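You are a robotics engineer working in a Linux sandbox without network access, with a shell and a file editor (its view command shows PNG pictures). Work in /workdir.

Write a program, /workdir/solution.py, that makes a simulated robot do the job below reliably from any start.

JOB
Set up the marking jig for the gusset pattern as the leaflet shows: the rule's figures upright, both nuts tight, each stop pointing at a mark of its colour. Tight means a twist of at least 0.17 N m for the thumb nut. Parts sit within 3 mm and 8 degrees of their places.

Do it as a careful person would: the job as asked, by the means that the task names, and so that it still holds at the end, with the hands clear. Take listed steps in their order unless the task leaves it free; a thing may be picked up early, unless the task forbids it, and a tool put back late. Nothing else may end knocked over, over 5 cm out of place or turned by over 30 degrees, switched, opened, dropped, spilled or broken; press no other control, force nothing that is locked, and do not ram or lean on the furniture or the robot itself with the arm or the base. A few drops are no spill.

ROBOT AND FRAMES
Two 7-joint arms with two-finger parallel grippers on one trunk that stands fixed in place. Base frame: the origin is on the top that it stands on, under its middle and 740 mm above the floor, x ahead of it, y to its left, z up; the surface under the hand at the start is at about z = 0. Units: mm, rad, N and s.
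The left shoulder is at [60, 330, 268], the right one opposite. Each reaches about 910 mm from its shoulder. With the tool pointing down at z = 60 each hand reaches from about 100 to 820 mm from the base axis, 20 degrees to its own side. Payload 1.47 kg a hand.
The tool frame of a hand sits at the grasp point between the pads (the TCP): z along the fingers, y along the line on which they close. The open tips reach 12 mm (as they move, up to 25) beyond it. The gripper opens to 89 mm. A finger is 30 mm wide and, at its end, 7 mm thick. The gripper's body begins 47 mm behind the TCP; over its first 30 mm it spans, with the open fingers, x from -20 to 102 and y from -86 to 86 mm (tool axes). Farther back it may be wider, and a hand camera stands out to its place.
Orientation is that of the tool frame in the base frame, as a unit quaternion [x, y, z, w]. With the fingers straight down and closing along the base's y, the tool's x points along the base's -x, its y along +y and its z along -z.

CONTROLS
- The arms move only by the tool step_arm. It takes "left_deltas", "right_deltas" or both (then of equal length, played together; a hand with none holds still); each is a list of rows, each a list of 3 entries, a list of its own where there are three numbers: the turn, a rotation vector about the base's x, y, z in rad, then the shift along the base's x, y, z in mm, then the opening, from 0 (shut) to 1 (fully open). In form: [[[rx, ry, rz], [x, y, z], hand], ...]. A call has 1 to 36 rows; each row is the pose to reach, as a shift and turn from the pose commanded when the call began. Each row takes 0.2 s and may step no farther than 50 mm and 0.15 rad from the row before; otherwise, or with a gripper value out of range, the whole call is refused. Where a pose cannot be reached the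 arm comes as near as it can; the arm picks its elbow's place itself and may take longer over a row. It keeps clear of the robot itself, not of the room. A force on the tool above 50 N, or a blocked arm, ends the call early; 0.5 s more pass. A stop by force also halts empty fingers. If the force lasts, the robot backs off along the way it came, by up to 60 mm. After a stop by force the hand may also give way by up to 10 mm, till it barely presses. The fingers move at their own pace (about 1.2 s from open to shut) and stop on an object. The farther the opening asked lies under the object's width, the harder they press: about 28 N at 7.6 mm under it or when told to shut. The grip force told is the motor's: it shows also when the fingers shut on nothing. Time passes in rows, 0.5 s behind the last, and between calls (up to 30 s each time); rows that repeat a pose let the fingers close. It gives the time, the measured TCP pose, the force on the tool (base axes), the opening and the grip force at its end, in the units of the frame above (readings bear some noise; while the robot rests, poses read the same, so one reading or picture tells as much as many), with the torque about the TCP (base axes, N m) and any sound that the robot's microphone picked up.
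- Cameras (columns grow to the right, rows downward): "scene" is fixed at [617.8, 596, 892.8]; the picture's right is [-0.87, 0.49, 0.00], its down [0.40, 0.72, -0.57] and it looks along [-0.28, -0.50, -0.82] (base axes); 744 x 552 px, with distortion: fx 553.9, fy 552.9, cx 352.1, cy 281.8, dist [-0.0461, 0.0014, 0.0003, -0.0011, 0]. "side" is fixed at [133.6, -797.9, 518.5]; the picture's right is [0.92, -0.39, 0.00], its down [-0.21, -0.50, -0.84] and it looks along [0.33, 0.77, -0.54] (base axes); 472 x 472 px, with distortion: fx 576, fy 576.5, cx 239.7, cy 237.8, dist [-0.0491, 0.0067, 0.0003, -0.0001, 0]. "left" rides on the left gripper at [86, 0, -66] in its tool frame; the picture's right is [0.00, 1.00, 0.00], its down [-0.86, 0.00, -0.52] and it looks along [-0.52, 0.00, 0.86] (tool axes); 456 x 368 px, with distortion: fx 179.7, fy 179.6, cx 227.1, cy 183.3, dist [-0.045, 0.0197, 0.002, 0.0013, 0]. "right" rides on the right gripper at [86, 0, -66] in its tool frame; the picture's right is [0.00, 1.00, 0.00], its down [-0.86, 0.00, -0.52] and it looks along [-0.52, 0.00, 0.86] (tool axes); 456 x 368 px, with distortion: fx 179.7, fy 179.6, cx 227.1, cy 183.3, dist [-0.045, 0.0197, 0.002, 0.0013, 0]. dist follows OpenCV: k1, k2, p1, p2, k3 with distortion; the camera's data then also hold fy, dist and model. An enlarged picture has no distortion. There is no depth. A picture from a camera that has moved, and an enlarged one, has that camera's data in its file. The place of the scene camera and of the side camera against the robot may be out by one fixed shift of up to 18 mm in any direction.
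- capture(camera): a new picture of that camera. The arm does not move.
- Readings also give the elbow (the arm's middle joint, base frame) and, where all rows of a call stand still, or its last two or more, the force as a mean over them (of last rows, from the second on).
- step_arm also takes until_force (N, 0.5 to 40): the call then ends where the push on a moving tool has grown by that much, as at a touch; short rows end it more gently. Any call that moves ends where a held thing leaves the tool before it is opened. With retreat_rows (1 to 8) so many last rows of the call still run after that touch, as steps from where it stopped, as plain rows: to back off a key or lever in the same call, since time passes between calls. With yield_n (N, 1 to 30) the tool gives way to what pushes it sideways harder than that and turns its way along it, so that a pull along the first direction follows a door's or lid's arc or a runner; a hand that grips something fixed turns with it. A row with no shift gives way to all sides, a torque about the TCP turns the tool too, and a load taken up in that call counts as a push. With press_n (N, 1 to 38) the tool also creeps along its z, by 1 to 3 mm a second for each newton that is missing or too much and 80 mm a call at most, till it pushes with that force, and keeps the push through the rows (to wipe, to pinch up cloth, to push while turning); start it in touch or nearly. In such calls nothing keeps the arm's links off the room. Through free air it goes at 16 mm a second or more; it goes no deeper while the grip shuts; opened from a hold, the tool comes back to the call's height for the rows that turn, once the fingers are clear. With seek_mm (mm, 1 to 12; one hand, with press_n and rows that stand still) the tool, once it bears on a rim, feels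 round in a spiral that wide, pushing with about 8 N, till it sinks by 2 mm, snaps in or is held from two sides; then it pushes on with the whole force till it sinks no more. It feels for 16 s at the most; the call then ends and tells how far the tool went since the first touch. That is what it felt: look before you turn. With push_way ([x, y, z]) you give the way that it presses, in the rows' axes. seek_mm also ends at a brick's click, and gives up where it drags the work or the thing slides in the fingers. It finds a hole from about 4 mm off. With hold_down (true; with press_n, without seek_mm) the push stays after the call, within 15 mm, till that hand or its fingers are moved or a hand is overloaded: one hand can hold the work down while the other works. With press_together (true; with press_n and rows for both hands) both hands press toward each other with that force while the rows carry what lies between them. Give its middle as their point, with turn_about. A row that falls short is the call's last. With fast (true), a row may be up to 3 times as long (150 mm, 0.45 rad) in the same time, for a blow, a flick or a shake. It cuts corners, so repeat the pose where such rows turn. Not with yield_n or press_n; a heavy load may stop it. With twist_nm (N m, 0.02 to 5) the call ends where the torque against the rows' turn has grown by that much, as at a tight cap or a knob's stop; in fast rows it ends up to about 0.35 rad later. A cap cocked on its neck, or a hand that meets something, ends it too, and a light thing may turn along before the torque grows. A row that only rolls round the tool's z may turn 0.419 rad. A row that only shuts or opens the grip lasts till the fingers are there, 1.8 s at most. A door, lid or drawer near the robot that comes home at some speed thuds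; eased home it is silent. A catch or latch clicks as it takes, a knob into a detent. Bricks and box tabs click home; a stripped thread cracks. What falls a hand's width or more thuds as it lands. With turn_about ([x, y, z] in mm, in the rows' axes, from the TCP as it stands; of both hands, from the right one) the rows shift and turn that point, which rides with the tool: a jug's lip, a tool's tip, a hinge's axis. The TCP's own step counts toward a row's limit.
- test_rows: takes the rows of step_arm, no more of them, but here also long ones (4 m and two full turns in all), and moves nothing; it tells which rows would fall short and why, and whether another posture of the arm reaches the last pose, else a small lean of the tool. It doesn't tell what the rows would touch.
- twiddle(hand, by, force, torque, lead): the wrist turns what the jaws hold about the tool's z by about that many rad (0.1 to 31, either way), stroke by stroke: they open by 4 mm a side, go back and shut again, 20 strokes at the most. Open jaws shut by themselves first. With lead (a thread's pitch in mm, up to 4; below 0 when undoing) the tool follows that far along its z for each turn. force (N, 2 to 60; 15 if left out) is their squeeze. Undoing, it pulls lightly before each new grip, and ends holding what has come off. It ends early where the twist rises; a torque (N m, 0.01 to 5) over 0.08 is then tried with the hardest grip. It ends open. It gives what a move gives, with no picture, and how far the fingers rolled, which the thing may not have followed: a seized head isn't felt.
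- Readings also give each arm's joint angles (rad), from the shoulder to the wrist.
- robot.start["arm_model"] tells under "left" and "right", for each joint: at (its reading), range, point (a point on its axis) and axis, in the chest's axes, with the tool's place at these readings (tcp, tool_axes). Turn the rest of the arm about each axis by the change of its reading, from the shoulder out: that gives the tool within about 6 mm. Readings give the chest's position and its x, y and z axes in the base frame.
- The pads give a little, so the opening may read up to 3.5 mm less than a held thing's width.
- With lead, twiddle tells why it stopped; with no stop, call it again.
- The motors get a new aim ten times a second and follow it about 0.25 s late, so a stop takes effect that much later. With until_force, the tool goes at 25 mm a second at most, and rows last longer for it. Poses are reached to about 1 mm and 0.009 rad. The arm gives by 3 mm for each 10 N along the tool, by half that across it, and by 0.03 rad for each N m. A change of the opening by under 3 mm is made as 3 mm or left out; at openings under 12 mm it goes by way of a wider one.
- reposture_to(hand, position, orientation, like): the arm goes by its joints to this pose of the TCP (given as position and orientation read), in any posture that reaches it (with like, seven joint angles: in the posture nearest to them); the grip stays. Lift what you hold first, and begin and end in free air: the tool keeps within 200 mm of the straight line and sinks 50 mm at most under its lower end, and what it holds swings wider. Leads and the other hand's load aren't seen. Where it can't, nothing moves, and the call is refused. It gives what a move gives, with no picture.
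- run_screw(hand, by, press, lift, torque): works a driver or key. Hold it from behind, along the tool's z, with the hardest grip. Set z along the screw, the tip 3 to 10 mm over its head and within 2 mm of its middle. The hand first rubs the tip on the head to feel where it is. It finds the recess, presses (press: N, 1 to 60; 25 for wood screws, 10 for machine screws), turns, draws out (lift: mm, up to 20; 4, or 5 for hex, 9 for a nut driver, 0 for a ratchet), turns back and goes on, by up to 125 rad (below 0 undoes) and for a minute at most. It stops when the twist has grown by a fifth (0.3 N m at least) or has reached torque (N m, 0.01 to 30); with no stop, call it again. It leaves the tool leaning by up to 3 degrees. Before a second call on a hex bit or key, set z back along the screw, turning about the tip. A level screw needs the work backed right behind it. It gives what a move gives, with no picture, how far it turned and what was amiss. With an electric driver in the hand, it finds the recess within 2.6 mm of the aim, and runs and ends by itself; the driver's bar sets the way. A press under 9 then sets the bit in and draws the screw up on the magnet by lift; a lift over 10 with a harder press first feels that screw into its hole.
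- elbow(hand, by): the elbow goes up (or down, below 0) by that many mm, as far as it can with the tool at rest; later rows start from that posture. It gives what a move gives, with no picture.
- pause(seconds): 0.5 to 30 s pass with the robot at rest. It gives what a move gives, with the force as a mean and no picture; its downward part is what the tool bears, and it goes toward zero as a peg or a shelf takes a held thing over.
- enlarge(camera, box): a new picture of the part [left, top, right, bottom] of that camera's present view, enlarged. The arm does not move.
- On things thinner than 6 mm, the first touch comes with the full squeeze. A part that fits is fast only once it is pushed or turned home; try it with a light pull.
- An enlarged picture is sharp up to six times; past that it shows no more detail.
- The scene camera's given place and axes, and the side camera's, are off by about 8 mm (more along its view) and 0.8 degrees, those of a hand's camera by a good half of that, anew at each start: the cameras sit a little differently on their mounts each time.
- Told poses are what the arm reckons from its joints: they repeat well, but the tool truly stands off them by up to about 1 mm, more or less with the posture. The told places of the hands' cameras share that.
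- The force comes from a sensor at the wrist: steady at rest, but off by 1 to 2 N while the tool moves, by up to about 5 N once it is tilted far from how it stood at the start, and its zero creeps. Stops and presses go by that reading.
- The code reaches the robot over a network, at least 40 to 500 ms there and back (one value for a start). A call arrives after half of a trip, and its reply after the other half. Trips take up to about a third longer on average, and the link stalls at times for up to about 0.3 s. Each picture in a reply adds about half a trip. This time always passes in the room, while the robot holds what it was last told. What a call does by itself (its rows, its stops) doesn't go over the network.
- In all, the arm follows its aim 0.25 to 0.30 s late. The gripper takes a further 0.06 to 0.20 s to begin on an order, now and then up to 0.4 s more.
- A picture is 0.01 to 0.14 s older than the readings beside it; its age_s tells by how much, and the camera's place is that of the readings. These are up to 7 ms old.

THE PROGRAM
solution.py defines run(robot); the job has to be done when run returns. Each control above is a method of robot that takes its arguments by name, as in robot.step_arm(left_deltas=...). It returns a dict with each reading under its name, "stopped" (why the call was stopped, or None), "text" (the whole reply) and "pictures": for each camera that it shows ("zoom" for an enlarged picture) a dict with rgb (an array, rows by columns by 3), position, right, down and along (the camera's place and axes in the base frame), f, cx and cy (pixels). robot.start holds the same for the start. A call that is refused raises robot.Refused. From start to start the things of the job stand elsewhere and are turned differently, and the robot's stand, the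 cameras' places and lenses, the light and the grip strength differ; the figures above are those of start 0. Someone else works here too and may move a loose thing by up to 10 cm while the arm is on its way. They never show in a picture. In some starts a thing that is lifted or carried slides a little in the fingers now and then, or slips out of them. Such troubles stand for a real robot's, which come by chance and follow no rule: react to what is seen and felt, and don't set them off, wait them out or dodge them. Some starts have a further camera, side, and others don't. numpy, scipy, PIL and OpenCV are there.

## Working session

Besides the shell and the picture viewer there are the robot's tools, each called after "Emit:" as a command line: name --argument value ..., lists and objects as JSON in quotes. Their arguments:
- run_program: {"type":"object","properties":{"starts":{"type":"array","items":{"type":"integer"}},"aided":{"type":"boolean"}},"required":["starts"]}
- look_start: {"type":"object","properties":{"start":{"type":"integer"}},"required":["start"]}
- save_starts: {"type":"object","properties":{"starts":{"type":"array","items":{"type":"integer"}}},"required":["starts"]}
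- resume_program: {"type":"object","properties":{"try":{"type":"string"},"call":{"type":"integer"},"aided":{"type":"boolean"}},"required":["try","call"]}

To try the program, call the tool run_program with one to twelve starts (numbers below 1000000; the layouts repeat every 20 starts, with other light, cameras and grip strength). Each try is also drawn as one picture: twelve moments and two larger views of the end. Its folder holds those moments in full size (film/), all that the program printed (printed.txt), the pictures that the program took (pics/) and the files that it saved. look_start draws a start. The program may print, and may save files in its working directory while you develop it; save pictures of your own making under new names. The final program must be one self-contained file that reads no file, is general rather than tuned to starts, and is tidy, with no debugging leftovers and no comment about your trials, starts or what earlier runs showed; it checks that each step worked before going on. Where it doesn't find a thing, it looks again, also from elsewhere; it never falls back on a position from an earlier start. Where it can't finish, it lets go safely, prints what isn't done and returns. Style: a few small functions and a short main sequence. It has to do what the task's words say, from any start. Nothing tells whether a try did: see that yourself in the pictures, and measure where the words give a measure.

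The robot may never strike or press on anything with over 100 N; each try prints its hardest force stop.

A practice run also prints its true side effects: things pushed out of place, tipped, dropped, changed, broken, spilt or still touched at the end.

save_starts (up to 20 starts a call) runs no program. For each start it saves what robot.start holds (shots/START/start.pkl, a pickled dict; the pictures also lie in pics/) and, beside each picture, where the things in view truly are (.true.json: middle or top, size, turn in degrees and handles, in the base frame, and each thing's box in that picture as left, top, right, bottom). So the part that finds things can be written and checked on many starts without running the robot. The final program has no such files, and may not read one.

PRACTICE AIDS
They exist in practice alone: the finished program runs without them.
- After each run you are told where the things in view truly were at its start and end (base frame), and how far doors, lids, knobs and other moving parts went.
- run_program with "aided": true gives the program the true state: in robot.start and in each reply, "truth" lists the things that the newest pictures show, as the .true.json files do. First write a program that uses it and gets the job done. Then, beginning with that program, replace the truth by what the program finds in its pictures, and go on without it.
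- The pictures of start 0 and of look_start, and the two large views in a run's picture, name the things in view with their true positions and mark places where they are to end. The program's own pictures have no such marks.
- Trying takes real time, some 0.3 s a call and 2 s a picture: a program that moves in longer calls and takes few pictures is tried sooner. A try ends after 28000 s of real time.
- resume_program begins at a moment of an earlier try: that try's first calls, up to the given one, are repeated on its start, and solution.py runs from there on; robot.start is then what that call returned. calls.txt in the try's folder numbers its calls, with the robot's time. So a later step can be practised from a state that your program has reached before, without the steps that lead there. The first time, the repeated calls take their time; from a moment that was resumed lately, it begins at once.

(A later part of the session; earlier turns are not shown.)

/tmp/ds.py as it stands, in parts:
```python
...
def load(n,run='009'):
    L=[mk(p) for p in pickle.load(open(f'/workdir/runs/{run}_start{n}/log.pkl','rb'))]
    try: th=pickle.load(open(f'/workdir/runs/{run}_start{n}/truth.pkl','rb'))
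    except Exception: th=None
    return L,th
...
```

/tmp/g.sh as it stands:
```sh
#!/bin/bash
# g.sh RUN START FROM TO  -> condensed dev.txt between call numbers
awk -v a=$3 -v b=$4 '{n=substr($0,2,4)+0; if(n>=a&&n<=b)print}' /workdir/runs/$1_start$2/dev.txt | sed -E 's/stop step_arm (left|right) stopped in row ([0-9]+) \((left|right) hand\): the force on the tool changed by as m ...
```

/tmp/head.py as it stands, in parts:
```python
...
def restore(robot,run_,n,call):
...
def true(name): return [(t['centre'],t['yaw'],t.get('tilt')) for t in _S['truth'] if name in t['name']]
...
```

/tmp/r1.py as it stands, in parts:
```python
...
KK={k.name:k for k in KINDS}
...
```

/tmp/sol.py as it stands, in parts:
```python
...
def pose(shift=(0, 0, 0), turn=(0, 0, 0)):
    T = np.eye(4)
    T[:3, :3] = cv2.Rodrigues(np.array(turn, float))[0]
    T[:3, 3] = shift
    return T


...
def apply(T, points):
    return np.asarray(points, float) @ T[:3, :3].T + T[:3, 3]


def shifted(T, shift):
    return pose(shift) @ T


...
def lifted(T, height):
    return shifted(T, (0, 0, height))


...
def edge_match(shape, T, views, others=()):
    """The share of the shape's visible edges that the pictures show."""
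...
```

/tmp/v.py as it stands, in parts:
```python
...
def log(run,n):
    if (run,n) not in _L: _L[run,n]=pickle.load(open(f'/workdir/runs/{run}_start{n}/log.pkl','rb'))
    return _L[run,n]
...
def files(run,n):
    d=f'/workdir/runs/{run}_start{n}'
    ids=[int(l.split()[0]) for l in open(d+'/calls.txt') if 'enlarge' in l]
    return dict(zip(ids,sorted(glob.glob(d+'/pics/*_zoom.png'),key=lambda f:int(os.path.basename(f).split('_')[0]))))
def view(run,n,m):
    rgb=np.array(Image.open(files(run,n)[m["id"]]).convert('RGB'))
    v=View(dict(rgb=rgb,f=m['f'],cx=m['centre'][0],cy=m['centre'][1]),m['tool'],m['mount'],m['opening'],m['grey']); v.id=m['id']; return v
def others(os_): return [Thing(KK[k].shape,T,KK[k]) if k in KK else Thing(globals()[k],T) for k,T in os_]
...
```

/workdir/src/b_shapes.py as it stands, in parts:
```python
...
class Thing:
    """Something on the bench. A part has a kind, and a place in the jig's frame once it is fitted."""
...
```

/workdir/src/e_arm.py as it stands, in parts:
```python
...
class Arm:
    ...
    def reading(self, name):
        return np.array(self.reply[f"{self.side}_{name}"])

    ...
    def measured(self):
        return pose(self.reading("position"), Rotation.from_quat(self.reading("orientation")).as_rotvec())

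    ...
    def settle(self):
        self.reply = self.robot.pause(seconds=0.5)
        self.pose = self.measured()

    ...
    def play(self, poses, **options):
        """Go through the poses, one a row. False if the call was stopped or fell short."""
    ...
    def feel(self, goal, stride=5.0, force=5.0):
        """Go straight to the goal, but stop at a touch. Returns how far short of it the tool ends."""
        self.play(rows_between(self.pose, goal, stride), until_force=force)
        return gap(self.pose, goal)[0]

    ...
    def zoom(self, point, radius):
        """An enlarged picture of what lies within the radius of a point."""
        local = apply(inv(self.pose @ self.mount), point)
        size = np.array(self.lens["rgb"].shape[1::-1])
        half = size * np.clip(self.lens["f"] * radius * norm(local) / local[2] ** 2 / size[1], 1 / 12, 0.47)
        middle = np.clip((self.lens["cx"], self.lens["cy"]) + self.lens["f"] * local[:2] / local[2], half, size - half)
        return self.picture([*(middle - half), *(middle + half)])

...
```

```bash
cd /workdir; for n in 2 4 5 7 8 10 11 14 16 18; do echo "== $n"; grep "TROUBLE" runs/016_start$n/dev.txt | cut -c1-120; done; grep -c "feel short \(9\|1[0-9]\)" runs/016_start*/dev.txt
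```

```text
== 2
[ 600   1212] TROUBLE in deliver the yellow stop has slipped
== 4
[ 777   1731] TROUBLE in move the pencil is not where it was expected
== 5
[ 369    984] TROUBLE in take the fingers missed the pattern
[ 394   1032] TROUBLE in take the fingers missed the pattern
[ 419   1080] TROUBLE in take the fingers missed the pattern
[ 443   1125] TROUBLE in take the fingers missed the pattern
[ 468   1172] TROUBLE in take the fingers missed the pattern
[ 921   2004] TROUBLE in move the pencil is not where it was expected
== 7
[ 774   1635] TROUBLE in move the pencil is not where it was expected
== 8
[1030   1835] TROUBLE in plan_move no grasp reaches the pencil
[1030   1835] TROUBLE in plan_move no grasp reaches the pencil
[1030   1835] TROUBLE in plan_move no grasp reaches the pencil
[1030   1835] TROUBLE in plan_move no grasp reaches the pencil
[1030   1835] TROUBLE in plan_move no grasp reaches the pencil
[1030   1835] TROUBLE in plan_move no grasp reaches the pencil
[1030   1835] TROUBLE in plan_move no grasp reaches the pencil
[1030   1835] TROUBLE in plan_move no grasp reaches the pencil
[1030   1835] TROUBLE in plan_move no grasp reaches the pencil
[1030   1835] TROUBLE in plan_move no grasp reaches the pencil
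[1030   1835] TROUBLE in plan_move no grasp reaches the pencil
[1030   1835] TROUBLE in plan_move no grasp reaches the pencil
[1030   1835] TROUBLE in put_in_place the pencil could not be fitted
== 10
[ 143    249] TROUBLE in go the left hand was stopped on its way
== 11
[ 141    214] TROUBLE in take the rule did not come up
[ 198    301] TROUBLE in deliver the nut has slipped
[ 233    358] TROUBLE in deliver the nut has slipped
[ 263    408] TROUBLE in take the nut did not come up
[ 294    456] TROUBLE in deliver the nut has slipped
[ 329    520] TROUBLE in deliver the nut has slipped
[ 365    581] TROUBLE in deliver the nut has slipped
[ 401    648] TROUBLE in deliver the nut has slipped
[ 436    710] TROUBLE in deliver the nut has slipped
[ 471    766] TROUBLE in deliver the nut has slipped
[ 506    831] TROUBLE in deliver the nut has slipped
[ 541    898] TROUBLE in deliver the nut has slipped
[ 583    960] TROUBLE in put_in_place the nut could not be fitted
== 14
[ 490   1207] TROUBLE in deliver the red stop does not go in
== 16
[ 248    526] TROUBLE in take the nut is not where it was expected
[ 377    885] TROUBLE in take the fingers missed the pattern
[ 402    922] TROUBLE in take the fingers missed the pattern
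[ 427    958] TROUBLE in take the fingers missed the pattern
[ 631   1278] TROUBLE in deliver the red stop does not go in
== 18
[ 363    844] TROUBLE in take the fingers missed the pattern
[ 885   1496] TROUBLE in recheck parts keep leaving their places
runs/016_start1/dev.txt:0
runs/016_start10/dev.txt:2
runs/016_start11/dev.txt:1
runs/016_start14/dev.txt:15
runs/016_start16/dev.txt:1
runs/016_start18/dev.txt:5
runs/016_start2/dev.txt:0
runs/016_start3/dev.txt:4
runs/016_start4/dev.txt:5
runs/016_start5/dev.txt:6
runs/016_start7/dev.txt:1
runs/016_start8/dev.txt:2
```

```bash
cd /workdir; export OMP_NUM_THREADS=1; cat > /tmp/c1.py <<'E'
exec(open('/tmp/r1.py').read().rsplit("if __name__",1)[0])
import glob,json
run=sys.argv[1]
for d in sorted(glob.glob(f'/workdir/runs/{run}_start*'),key=lambda s:int(s.split('start')[1])):
    n=int(d.split('start')[1])
    LOG=pickle.load(open(d+'/log.pkl','rb')); st=[e for e in LOG if e[0]=='state']
    T={}
    for f in glob.glob(f'/workdir/shots/{n%20}/pics/*.true.json'):
        j=json.load(open(f)); j=j if isinstance(j,list) else j.get('things',j)
        for t in j: T[t['name'],tuple(t['centre'])]=t
    out=[]
    for s,tag in((st[0][2],'first'),):
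        things=[('jig',apply(s[2][1],(0,0,18)))]+[(k,apply(P,KK[k].shape.centre)) for k,P,pl in s[6:]]
        for (name,c),t in T.items():
            ds=[norm(p-c) for k,p in things if all(w in name for w in k.split())]
            if ds and min(ds)>5: out.append((name,c,round(min(ds))))
    print(n,out,'jig drift',np.round(gap(st[0][2][2][1],st[-1][2][2][1]),1))
E
python /tmp/c1.py 016; /tmp/g.sh 016 16 240 300 | cut -c1-170 | head -14
```

```text
1 [] jig drift [0.1 0.1]
2 [] jig drift [0.7 0.1]
3 [] jig drift [1.5 0.2]
4 [] jig drift [1.4 0.1]
5 [] jig drift [1.5 0.1]
7 [] jig drift [0.4 0.1]
8 [] jig drift [0.4 0.1]
10 [] jig drift [0.7 0.2]
11 [] jig drift [0.4 0.1]
14 [] jig drift [1.7 0.2]
16 [] jig drift [0.4 0.1]
18 [] jig drift [0.1 0.2]
[240 516] grip 36.0 -> 36.1 0.0N F[0.1 0.2 -0.5] at [422.8 338.9 51.6] q[-0. 0. -0. 2.6 0. 0.5 1. ]
[243 519] see nut m0.70 d[0.1 0.1 1.1] a0.0 [422.9 338.4 24.3] yaw-90.0 up0.1 | err [-0.1 0.4 1.3] tyaw 98.0 tt 0
[245 519] LEG nut left from [516.9 463.4 24.9] yaw-9.9 up130.5 w24.0/35 gc0.2 lean24>20 str 0.0 0.3 tight 0.3 0.0 REST [238. 36.5 12. ] yaw-150.0 up90.0 1.7s
[248 526] see nut m0.48 d[-0.7 0. 0.4] a3.1 [516.3 463.4 25.3] yaw-13.0 up130.5 
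[248 526] TROUBLE in take the nut is not where it was expected
[249 527] grip 35.0 -> 36.1 0.0N F[-0.1 -0.2 -0.3] at [555.2 461.8 150.7] q[-0.2 0.6 -0.1 1.5 -0. 1.5 -0.7]
[263 545] locate nut at [521. 461. 20.] m0.84 [527.4 460. 10.8] yaw56.1 up29.0 1.1s 
[263 545] searched; missing [] leaflet [564. 171. 0.] yaw1.5 up0.0 trays ['[356.3 517.7 0. ] yaw11.9 up0.0', '[3.797e+02 -1.546e+02 1.000e-01] yaw-0.1 up0.0']
[265 545] LEG nut left from [527.4 460. 10.8] yaw-173.5 up29.0 w24.0/35 gc0.4 lean29>0 str 1.3 0.0 tight 0.3 0.0 SEAT [422.7 2.3 29.7] yaw60.0 up0.1 0.5s
[268 554] see nut m0.84 d[0.1 -0.2 0. ] a0.1 [527.5 459.8 10.8] yaw-173.4 up29.0 
[270 558] see nut m0.85 d[0.1 0.1 -0.1] a0.0 [527.5 459.9 10.7] yaw-173.4 up29.1 
[272 563] grip 16.0 -> 23.5 16.5N F[-0.3 0.8 -0.8] at [523.1 457.7 43.9] q[0.1 0.3 -0.2 2.3 2. -0. -1.9]
[276 571] see nut m0.91 d[-0.7 -1.1 -1.5] a0.1 [421.1 0.6 58.4] yaw60.0 up0.2 
[277 571] jig d[0.3 0.5 -0.2] a0.12
```

```bash
cd /workdir; export OMP_NUM_THREADS=1; ls runs/016_start2/pics | sed -n '100,104p'; cat runs/016_start2/pics/$(ls runs/016_start2/pics | grep json | sed -n '100p'); cat > /tmp/c2.py <<'E'
exec(open('/tmp/v.py').read().rsplit("if __name__",1)[0])
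import json
rng=np.random.default_rng(0)
for n in map(int,sys.argv[1:]):
    L=log('016',n); F=files('016',n); out=[]
    es=[e for e in L if e[0]=='refit' and e[7] is not None and e[1]+1 in F]
    for e in es[::3]:
        m=e[4][-1]; j=json.load(open(F[e[1]+1].replace('.png','.json')))
        v=[view('016',n,m),view('016',n,{**m,'id':e[1]+1,'f':j['f'],'centre':(j['cx'],j['cy'])})]
        O=others(e[5]); jig=[o for o in O if o.shape is JIG]
        if not jig: continue
        J=jig[0].pose; parts=[o for o in O if o.kind]+[Thing(KK[e[2]].shape,e[-1][1],KK[e[2]])]
        def f(J):
            a=fit(JIG,J,v,(1.5,1.5,.7,.1,.1,.4),parts); b=fit(JIG,J,v,(5,5,.7,.1,.1,1.5),parts,(8,4))
            return edge_match(JIG,a,v,parts),edge_match(JIG,b,v,parts),a,b
        t=time.time(); r=f(J); t=time.time()-t
        a=rng.uniform(0,6.3); d=np.array([np.cos(a),np.sin(a),0]); r5=f(shifted(J,5*d)); r50=f(shifted(J,rng.uniform(20,100)*d))
        print(n,e[1],e[2],f'true {r[0]:.2f} {r[1]:.2f} d{gap(r[2],r[3])[0]:.1f} | 5mm {r5[0]:.2f} {r5[1]:.2f} d{gap(r5[2],J)[0]:.1f} {gap(r5[3],J)[0]:.1f} | far {r50[0]:.2f} {r50[1]:.2f}  {t:.1f}s')
E
(python /tmp/c2.py 2 10 > /tmp/o1 2>&1 &) ; python /tmp/c2.py 14 18 > /tmp/o2 2>&1; sleep 5; cat /tmp/o1 /tmp/o2
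```

```text
114_zoom.png
115_zoom.json
115_zoom.png
116_zoom.json
116_zoom.png
{"position": [255.0, 183.5, 154.7], "right": [-0.1799, -0.9836, -0.0054], "down": [-0.8411, 0.151, 0.5195], "along": [-0.5102, 0.098, -0.8545], "f": 814.3, "cx": 202.9, "cy": 7.9, "age_s": 0.037}2 169 nut true 0.76 0.76 d0.0 | 5mm 0.33 0.76 d5.0 0.5 | far 0.23 0.25  0.1s
2 283 nut true 0.88 0.88 d0.1 | 5mm 0.28 0.88 d4.3 0.4 | far 0.13 0.15  0.1s
2 464 red stop true 0.89 0.89 d0.1 | 5mm 0.21 0.89 d5.3 1.4 | far 0.08 0.08  0.1s
2 489 red stop true 0.76 0.76 d0.0 | 5mm 0.24 0.76 d4.7 0.7 | far 0.06 0.17  0.1s
2 521 red stop true 0.80 0.80 d0.0 | 5mm 0.31 0.80 d4.6 0.1 | far 0.15 0.16  0.1s
2 547 yellow stop true 0.86 0.86 d0.0 | 5mm 0.23 0.86 d5.8 0.7 | far 0.17 0.16  0.1s
2 658 yellow stop true 0.77 0.77 d0.0 | 5mm 0.42 0.77 d4.1 0.9 | far 0.11 0.41  0.1s
2 683 blue stop true 0.94 0.94 d0.0 | 5mm 0.34 0.94 d4.0 0.4 | far 0.13 0.20  0.1s
2 708 blue stop true 0.88 0.88 d0.0 | 5mm 0.41 0.88 d4.1 0.2 | far 0.15 0.22  0.1s
2 733 try square true 0.94 0.94 d0.0 | 5mm 0.36 0.95 d4.0 0.3 | far 0.40 0.41  0.1s
2 782 weight true 0.84 0.83 d0.0 | 5mm 0.24 0.84 d4.3 0.4 | far 0.22 0.18  0.1s
2 827 pencil true 0.70 0.70 d0.1 | 5mm 0.47 0.70 d5.8 1.2 | far 0.33 0.65  0.1s
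10 234 nut true 0.85 0.85 d0.0 | 5mm 0.20 0.85 d4.8 0.5 | far 0.07 0.08  0.1s
10 359 nut true 0.95 0.95 d0.0 | 5mm 0.41 0.95 d4.1 0.2 | far 0.02 0.24  0.1s
10 505 red stop true 0.87 0.88 d0.1 | 5mm 0.45 0.88 d4.9 0.8 | far 0.15 0.19  0.1s
10 532 red stop true 0.77 0.77 d0.0 | 5mm 0.38 0.77 d4.4 0.2 | far 0.10 0.16  0.1s
10 564 red stop true 0.88 0.88 d0.0 | 5mm 0.38 0.88 d4.1 0.4 | far 0.18 0.22  0.1s
10 607 yellow stop true 0.90 0.90 d0.0 | 5mm 0.85 0.90 d1.3 0.7 | far 0.17 0.17  0.1s
10 632 blue stop true 0.81 0.81 d0.0 | 5mm 0.58 0.81 d4.8 0.4 | far 0.15 0.19  0.1s
10 729 blue stop true 0.90 0.90 d0.0 | 5mm 0.38 0.89 d5.5 0.1 | far 0.20 0.31  0.1s
10 754 try square true 0.80 0.80 d0.0 | 5mm 0.31 0.80 d3.7 0.6 | far 0.05 0.18  0.1s
10 779 weight true 0.88 0.88 d0.0 | 5mm 0.12 0.88 d4.9 0.5 | far 0.11 0.18  0.1s
10 805 weight true 0.88 0.88 d0.0 | 5mm 0.76 0.87 d1.8 0.2 | far 0.08 0.36  0.1s
10 837 pencil true 0.92 0.92 d0.0 | 5mm 0.42 0.92 d4.5 0.1 | far 0.22 0.28  0.1s
14 197 nut true 0.81 0.81 d0.0 | 5mm 0.32 0.81 d4.7 0.4 | far 0.15 0.19  0.1s
14 309 nut true 0.81 0.81 d0.0 | 5mm 0.40 0.81 d5.2 0.5 | far 0.08 0.38  0.1s
14 452 red stop true 0.86 0.86 d0.0 | 5mm 0.51 0.86 d3.8 0.5 | far 0.11 0.10  0.1s
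14 467 red stop true 0.83 0.83 d0.0 | 5mm 0.33 0.83 d4.7 0.1 | far 0.12 0.15  0.1s
14 482 red stop true 0.83 0.83 d0.0 | 5mm 0.44 0.83 d5.0 0.3 | far 0.25 0.24  0.1s
14 551 red stop true 0.82 0.82 d0.0 | 5mm 0.37 0.82 d4.8 0.7 | far 0.06 0.24  0.1s
14 602 red stop true 0.93 0.93 d0.0 | 5mm 0.43 0.93 d3.1 0.2 | far 0.24 0.23  0.1s
14 628 yellow stop true 0.80 0.79 d0.0 | 5mm 0.40 0.80 d4.7 0.4 | far 0.23 0.28  0.1s
14 653 yellow stop true 0.68 0.68 d0.0 | 5mm 0.25 0.68 d4.6 0.3 | far 0.13 0.16  0.1s
14 680 blue stop true 0.89 0.90 d0.0 | 5mm 0.30 0.90 d4.6 0.3 | far 0.03 0.45  0.1s
14 707 blue stop true 0.67 0.67 d0.0 | 5mm 0.49 0.67 d3.5 0.4 | far 0.28 0.27  0.1s
14 757 weight true 0.73 0.73 d0.0 | 5mm 0.26 0.73 d4.4 0.3 | far 0.15 0.14  0.1s
14 789 weight true 0.69 0.70 d0.1 | 5mm 0.23 0.70 d4.7 0.3 | far 0.14 0.22  0.1s
14 831 pencil true 0.62 0.62 d0.0 | 5mm 0.26 0.62 d5.2 0.3 | far 0.13 0.20  0.1s
14 846 pencil true 0.64 0.64 d0.0 | 5mm 0.58 0.64 d2.6 0.2 | far 0.06 0.08  0.1s
14 861 pencil true 0.61 0.61 d0.0 | 5mm 0.58 0.61 d2.7 0.2 | far 0.08 0.09  0.1s
18 170 nut true 0.86 0.86 d0.0 | 5mm 0.40 0.86 d5.0 0.4 | far 0.19 0.19  0.1s
18 179 nut true 0.82 0.82 d0.0 | 5mm 0.55 0.82 d3.6 0.3 | far 0.15 0.33  0.1s
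18 343 fence true 0.94 0.94 d0.0 | 5mm 0.32 0.94 d4.8 0.5 | far 0.09 0.10  0.1s
18 424 red stop true 0.87 0.87 d0.1 | 5mm 0.48 0.87 d5.2 0.5 | far 0.28 0.39  0.1s
18 472 red stop true 0.92 0.91 d0.0 | 5mm 0.20 0.92 d5.0 2.3 | far 0.26 0.21  0.1s
18 481 red stop true 0.87 0.87 d0.0 | 5mm 0.31 0.87 d4.3 0.3 | far 0.13 0.20  0.1s
18 506 yellow stop true 0.84 0.84 d0.0 | 5mm 0.30 0.84 d4.5 0.3 | far 0.21 0.20  0.1s
18 539 yellow stop true 0.89 0.89 d0.1 | 5mm 0.41 0.89 d4.9 0.8 | far 0.06 0.15  0.1s
18 571 blue stop true 0.84 0.85 d0.0 | 5mm 0.68 0.84 d3.7 0.4 | far 0.14 0.14  0.1s
18 626 blue stop true 0.90 0.90 d0.0 | 5mm 0.51 0.90 d4.2 0.2 | far 0.15 0.22  0.1s
18 654 try square true 0.92 0.92 d0.0 | 5mm 0.43 0.92 d5.0 0.2 | far 0.22 0.33  0.1s
18 686 weight true 0.77 0.78 d0.1 | 5mm 0.37 0.77 d3.9 0.2 | far 0.15 0.24  0.1s
18 712 weight true 0.95 0.95 d0.0 | 5mm 0.74 0.95 d2.4 0.3 | far 0.07 0.15  0.1s
```

```bash
cd /workdir; export OMP_NUM_THREADS=1; cat > /tmp/c3.py <<'E'
exec(open('/tmp/v.py').read().rsplit("if __name__",1)[0])
rng=np.random.default_rng(0)
for n in map(int,sys.argv[1:]):
    L=log('016',n); F=files('016',n); out=[]
    for e in [e for e in L if e[0]=='refit' and e[7] is not None and e[2] in('rule','pattern')]:
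        v=[view('016',n,e[4][-1])]
        O=others(e[5]); jig=[o for o in O if o.shape is JIG]
        J=jig[0].pose; parts=[o for o in O if o.kind]+[Thing(KK[e[2]].shape,e[-1][1],KK[e[2]])]
        a=fit(JIG,J,v,(1.5,1.5,.7,.1,.1,.4),parts); b=fit(JIG,J,v,(5,5,.7,.1,.1,1.5),parts,(8,4))
        out.append(f'{e[2][0]} {edge_match(JIG,b,v,parts):.2f} d{gap(a,b)[0]:.1f}')
    print(n,out)
E
python /tmp/c3.py 1 2 3 4 5 7 8 10 11 14 16 18
```

```text
1 ['r 0.96 d0.0', 'r 0.95 d0.0', 'r 0.94 d0.0']
2 ['r 0.95 d0.0', 'r 0.95 d0.0', 'r 0.95 d0.0', 'r 0.94 d0.0', 'p 0.96 d0.0', 'p 0.92 d0.0', 'p 0.92 d0.0', 'p 0.95 d0.0']
3 ['r 0.94 d0.1', 'r 0.95 d0.1', 'r 0.94 d0.0', 'r 0.93 d0.0', 'p 0.96 d0.0', 'p 0.94 d0.0', 'p 0.95 d0.0', 'p 0.93 d0.0']
4 ['r 0.96 d0.0', 'r 0.92 d0.0', 'p 0.95 d0.1', 'p 0.96 d0.0', 'p 0.95 d0.0', 'p 0.95 d0.0']
5 ['r 0.93 d0.0', 'r 0.93 d0.0', 'r 0.95 d0.0', 'r 0.94 d0.0', 'p 0.96 d0.0', 'p 0.96 d0.0']
7 ['r 0.93 d0.0', 'r 0.95 d0.0', 'p 0.95 d0.0', 'p 0.95 d0.0']
8 ['r 0.94 d0.0', 'r 0.95 d0.0', 'r 0.95 d0.0', 'r 0.94 d0.0', 'p 0.95 d0.0', 'p 0.95 d0.0', 'p 0.97 d0.0', 'p 0.96 d0.0']
10 ['r 0.96 d0.0', 'r 0.95 d0.0', 'r 0.95 d0.0', 'r 0.95 d0.0', 'p 0.94 d0.0', 'p 0.96 d0.0', 'p 0.95 d0.0']
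11 ['r 0.96 d0.0', 'r 0.95 d0.0', 'r 0.95 d0.0', 'r 0.96 d0.0']
14 ['r 0.94 d0.0', 'r 0.94 d0.0', 'r 0.93 d0.0', 'r 0.95 d0.0', 'p 0.94 d0.0', 'p 0.85 d0.0', 'p 0.85 d0.0']
16 ['r 0.89 d0.0', 'r 0.94 d0.0', 'p 0.97 d0.0', 'p 0.97 d0.0']
18 ['r 0.92 d0.0', 'r 0.88 d0.0', 'r 0.90 d0.0', 'r 0.89 d0.0', 'p 0.93 d0.0', 'p 0.94 d0.0', 'p 0.93 d0.1', 'p 0.94 d0.0']
```

```bash
cd /workdir; cat > /tmp/x.py <<'E'
def experiment(robot):
    b=restore(robot,'016',14,461); arm=b.arms[0]; arm.asked=7.6
    P=arm.pose; print(P[:3,3],arm.opening)
    def show(t):
        arm.zoom(apply(arm.pose,(0,0,25)),40); c=min(true('red'),key=lambda t:norm(np.array(t[0])-arm.pose[:3,3])); print(t,arm.pose[:3,3].round(1),arm.reading('contact_force'),arm.opening,c,true('jig'))
    show('rim')
    for k,(dx,dy) in enumerate(((0,0),(2.5,1),(-2,4.5),(0,-2))):
        if k:
            arm.feel(lifted(arm.pose,16),5,20); arm.feel(shifted(P,(dx,dy,4)),5,20); print('short',arm.feel(shifted(P,(dx,dy,-13)),1.5,4)); show('rim')
        t=_S['t']; arm.play([arm.pose],press_n=8,seek_mm=4,push_way=[0,0,-1]); 
        print('seek',round(_S['t']-t,1),arm.reply['stopped'],arm.pose[:3,3].round(1),arm.measured()[:3,3].round(1))
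        if not k: print(arm.reply['text'][:700]); print([k for k in arm.reply])
        arm.settle(); show('after')
        print('short',arm.feel(lifted(arm.pose,-3),1.5,4)); show('feel')
E
cat /tmp/head.py /tmp/x.py > solution.py
```

```text
(no output)
```

Emit:
resume_program --try "016_start14" --call 461 --aided true

```text
start 14: the program ran to its end; ended at 1259 s after 46 calls; force stops 0; side effects: jig stop1 is still touched; picture: runs/022_start14/film.png
truly, at the start (base frame, mm): marking jig middle [334.0, 176.0, 18.0], turned 175.0 degrees; gusset pattern middle [376.0, 564.0, 22.0], turned 1.0 degrees; inch rule middle [379.0, 486.0, 23.0], turned 1.0 degrees; end fence middle [350.0, 388.0, 20.0], turned 46.0 degrees; short pencil middle [270.0, 423.0, 61.0], turned -89.0 degrees; try square middle [271.0, -135.0, 17.0], turned 95.0 degrees; brass weight middle [297.0, -237.0, 25.0], turned 103.0 degrees; brass weight middle [368.0, -119.0, 25.0], turned -103.0 degrees; red notch stop middle [422.0, -136.0, 25.0], turned -92.0 degrees; yellow notch stop middle [504.0, -68.0, 25.0], turned 35.0 degrees; red notch stop middle [508.0, -282.0, 13.0], turned 69.0 degrees; blue notch stop middle [422.0, -40.0, 16.0], turned -11.0 degrees; red notch stop middle [531.0, -136.0, 23.0], turned 22.0 degrees; yellow notch stop middle [420.0, -186.0, 25.0], turned -92.0 degrees; blue notch stop middle [496.0, -189.0, 25.0], turned -92.0 degrees; thumb nut middle [445.0, 405.0, 16.0], turned -69.0 degrees
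truly, at the end (base frame, mm): marking jig middle [334.0, 176.0, 18.0], turned 175.0 degrees; gusset pattern middle [337.0, 199.0, 21.0], turned 175.0 degrees; inch rule middle [332.0, 152.0, 22.0], turned 175.0 degrees; end fence middle [502.0, 202.0, 23.0], turned -5.0 degrees; short pencil middle [270.0, 423.0, 61.0], turned -89.0 degrees; try square middle [271.0, -135.0, 17.0], turned 95.0 degrees; brass weight middle [297.0, -237.0, 25.0], turned 103.0 degrees; brass weight middle [368.0, -119.0, 25.0], turned -103.0 degrees; red notch stop middle [457.0, 119.0, 24.0], turned 176.0 degrees; yellow notch stop middle [504.0, -68.0, 25.0], turned 35.0 degrees; red notch stop middle [508.0, -282.0, 13.0], turned 69.0 degrees; blue notch stop middle [422.0, -40.0, 16.0], turned -11.0 degrees; red notch stop middle [531.0, -136.0, 23.0], turned 22.0 degrees; yellow notch stop middle [420.0, -186.0, 25.0], turned -92.0 degrees; blue notch stop middle [496.0, -189.0, 25.0], turned -92.0 degrees; thumb nut middle [165.0, 167.0, 30.0], turned -4.0 degrees
ft_width: 16.0
left_gripper_force: 23.2
left_joint angles: [0.056, 0.284, 0.454, 2.295, -0.239, 0.607, -0.958]
left_elbow: [186.0, 300.1, 535.9]
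right_position: [290.0, -600.2, 279.6]
right_orientation: [0.906, -0.423, 0.0, 0.0]
right_contact_force: [0.1, 0.1, 0.0]
right_mean force: [-0.01, 0.15, -0.02]
right_moment: [-0.03, 0.02, -0.01]
right_width: 88.3
right_gripper_force: 0.1
right_joint angles: [0.361, -0.806, -0.902, 2.257, -0.604, 1.478, 0.579]
right_elbow: [-102.0, -434.9, 493.9]
c
['stopped', 'text', 'time_s', 'left_position', 'left_orientation', 'left_contact_force', 'left_mean force', 'left_moment', 'left_width', 'left_gripper_force', 'left_joint angles', 'left_elbow', 'right_position', 'right_orientation', 'right_contact_force', 'right_mean force', 'right_moment', 'right_width', 'right_gripper_force', 'right_joint angles', 'right_elbow', 'chest position', 'chest axes', 'truth', 'pictures']
after [456.1 107.9  49.6] [0.1 0.1 0.8] 16.0 ([457.0, 118.0, 24.0], 175.0, 0) [([334.0, 176.0, 18.0], 175.0, 0)]
short 2.867948462375228
feel [456.3 107.9  49.6] [0.1 0.  0.9] 16.0 ([457.0, 118.0, 24.0], 175.0, 0) [([334.0, 176.0, 18.0], 175.0, 0)]
short 12.706691150728425
rim [458.8 106.8  61.5] [0.1 0.2 0.8] 16.0 ([459.0, 116.0, 36.0], 175.0, 0) [([334.0, 176.0, 18.0], 175.0, 0)]
seek 7.5 None [456.3 108.8  49.6] [456.3 108.8  49.6]
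after [456.6 108.9  49.6] [ 0.2 -0.3  0.6] 16.0 ([457.0, 118.0, 24.0], 176.0, 1) [([334.0, 176.0, 18.0], 175.0, 0)]
short 2.9996638086610523
feel [456.7 109.   49.6] [0.2 0.  0.4] 16.0 ([457.0, 118.0, 24.0], 176.0, 0) [([334.0, 176.0, 18.0], 175.0, 0)]
short 11.465164630305138
rim [455.2 109.7  60.1] [ 2.7 -0.5  1.3] 16.0 ([456.0, 119.0, 35.0], 175.0, 0) [([334.0, 176.0, 18.0], 175.0, 0)]
seek 21.1 None [457.2 108.3  49.4] [457.2 108.3  49.4]
after [457.7 108.5  49.5] [-13.8   1.8  14.7] 16.0 ([457.0, 118.0, 24.0], 177.0, 2) [([334.0, 176.0, 18.0], 175.0, 0)]
short 2.9396498734482175
feel [457.5 108.5  49.4] [-0.2  0.5  0. ] 16.0 ([457.0, 118.0, 24.0], 177.0, 2) [([334.0, 176.0, 18.0], 175.0, 0)]
short 12.726743495490119
rim [456.7 103.7  61.4] [0.3 0.1 0.5] 16.0 ([457.0, 113.0, 36.0], 175.0, 0) [([334.0, 176.0, 18.0], 175.0, 0)]
seek 10.5 None [456.4 108.7  49.3] [456.4 108.7  49.3]
after [456.7 109.2  49.5] [0.2 0.  0.4] 16.0 ([457.0, 119.0, 24.0], 176.0, 0) [([334.0, 176.0, 18.0], 175.0, 0)]
short 2.839676668182369
feel [456.7 109.1  49.5] [0.3 0.1 0.6] 16.0 ([457.0, 119.0, 24.0], 176.0, 0) [([334.0, 176.0, 18.0], 175.0, 0)]
```

```bash
cd /workdir; for n in 1 2 3 4 5 7 8 10 14 16 18; do grep -A2 "stroke 0.7" runs/016_start$n/dev.txt | grep see | cut -c14-130; done; echo; grep -h "see " runs/016_start*/dev.txt | awk '{for(i=1;i<=NF;i++) if($i ~ /^m[01]\./){m=substr($i,2); k=$(i-1); if(k=="stop")k=$(i-2); a[k]=a[k]" "m}} END{for(k in a){n=split(a[k],v," "); asort(v); print k,n,v[1],v[2],v[3],v[4],v[5],v[6],v[7],v[8],"med",v[int(n/2)]}}'
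```

```text
    see nut m0.46 d[ 0.  -0.   2.5] a0.0 [172.5 -22.9  25.8] yaw23.4 up0.1 | err [ 0.5 -4.9  2.7] tyaw -97.0 ttilt 0
    see nut m0.82 d[ 0.3 -0.2 -0.2] a0.1 [474.3  54.9  22.6] yaw154.6 up0.1 | no truth near
    see nut m0.82 d[-0.4  0.2  0.6] a0.1 [169.6 199.1  23.5] yaw154.7 up0.1 | err [-0.4  0.1  0.4] tyaw 62.0 ttilt 0
    see nut m0.80 d[ 0.3  0.1 -0.1] a0.1 [194.4 273.8  23. ] yaw2.6 up0.1 | err [ 0.4 -0.2 -0.1] tyaw -58.0 ttilt 0
    see nut m0.76 d[ 0.3  0.  -1.1] a0.1 [531.  287.9  21.3] yaw2.3 up0.1 | no truth near
    see nut m0.80 d[0.  0.1 2.5] a0.0 [357.  185.4  25.9] yaw-95.6 up0.1 | no truth near
    see nut m0.81 d[-0.1  0.2  0.2] a0.0 [ 323.6 -148.9   23.5] yaw-95.4 up0.1 | err [1.6 0.1 0.5] tyaw 140.0 ttilt 0
    see nut m0.76 d[-0.3  0.3  0.6] a0.1 [421.8 188.6  24. ] yaw-89.8 up0.2 | no truth near
    see nut m0.82 d[0.1 0.1 1.1] a0.0 [ 422.7 -146.9   24.4] yaw-89.8 up0.1 | err [-0.3  1.   1.3] tyaw 141.0 ttilt 0
    see nut m0.82 d[-0.1  0.2  1.1] a0.0 [ 490.1 -211.2   23.7] yaw168.9 up0.1 | no truth near
    see nut m0.83 d[ 0.3  0.1 -0.3] a0.1 [ 159.3 -146.6   23.2] yaw168.8 up0.1 | err [-0.7  0.4  0.1] tyaw 5.0 ttilt 
    see nut m0.82 d[ 0.3 -0.2  0.3] a0.1 [433.3 203.6  23.3] yaw-120.2 up0.1 | no truth near
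    see nut m0.81 d[ 0.  -0.5  1.5] a0.1 [264.6 -86.7  24.5] yaw-120.3 up0.1 | err [-0.4  0.3  1.5] tyaw 119.0 ttilt 
    see nut m0.82 d[ 0.2 -0.2  0.3] a0.1 [434.8  77.6  23. ] yaw165.9 up0.1 | no truth near
    see nut m0.83 d[0.1 0.2 0.4] a0.1 [499.5 139.3  23.6] yaw175.1 up0.1 | no truth near
    see nut m0.70 d[0.1 0.1 1.1] a0.0 [422.9 338.4  24.3] yaw-90.0 up0.1 | err [-0.1  0.4  1.3] tyaw 98.0 ttilt 0
    see nut m0.81 d[ 0.2 -0.4  0.8] a0.1 [423.7   2.3  24. ] yaw-89.9 up0.0 | no truth near
    see nut m0.82 d[0.2 0.1 0. ] a0.0 [529.7  74.3  23.5] yaw-177.0 up0.1 | no truth near
    see nut m0.83 d[ 0.3  0.3 -1.4] a0.1 [193.8  56.9  22.3] yaw-176.9 up0.1 | err [-0.2 -0.1 -0.8] tyaw 81.0 ttilt 0

pencil 67 0.52 0.53 0.53 0.53 0.53 0.53 0.55 0.55 med 0.82
square 62 0.73 0.74 0.74 0.74 0.75 0.75 0.75 0.76 med 0.81
fence 74 0.74 0.77 0.78 0.78 0.78 0.79 0.79 0.79 med 0.85
weight 127 0.74 0.75 0.78 0.79 0.80 0.81 0.81 0.82 med 0.88
nut 261 0.24 0.26 0.27 0.29 0.29 0.31 0.31 0.31 med 0.85
red 351 0.55 0.56 0.59 0.59 0.60 0.61 0.62 0.62 med 0.88
yellow 151 0.47 0.47 0.69 0.72 0.72 0.73 0.74 0.74 med 0.89
pattern 80 0.76 0.77 0.78 0.78 0.78 0.78 0.79 0.79 med 0.89
rule 83 0.71 0.73 0.73 0.73 0.73 0.75 0.77 0.78 med 0.85
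blue 162 0.70 0.71 0.72 0.74 0.77 0.77 0.77 0.79 med 0.91
```

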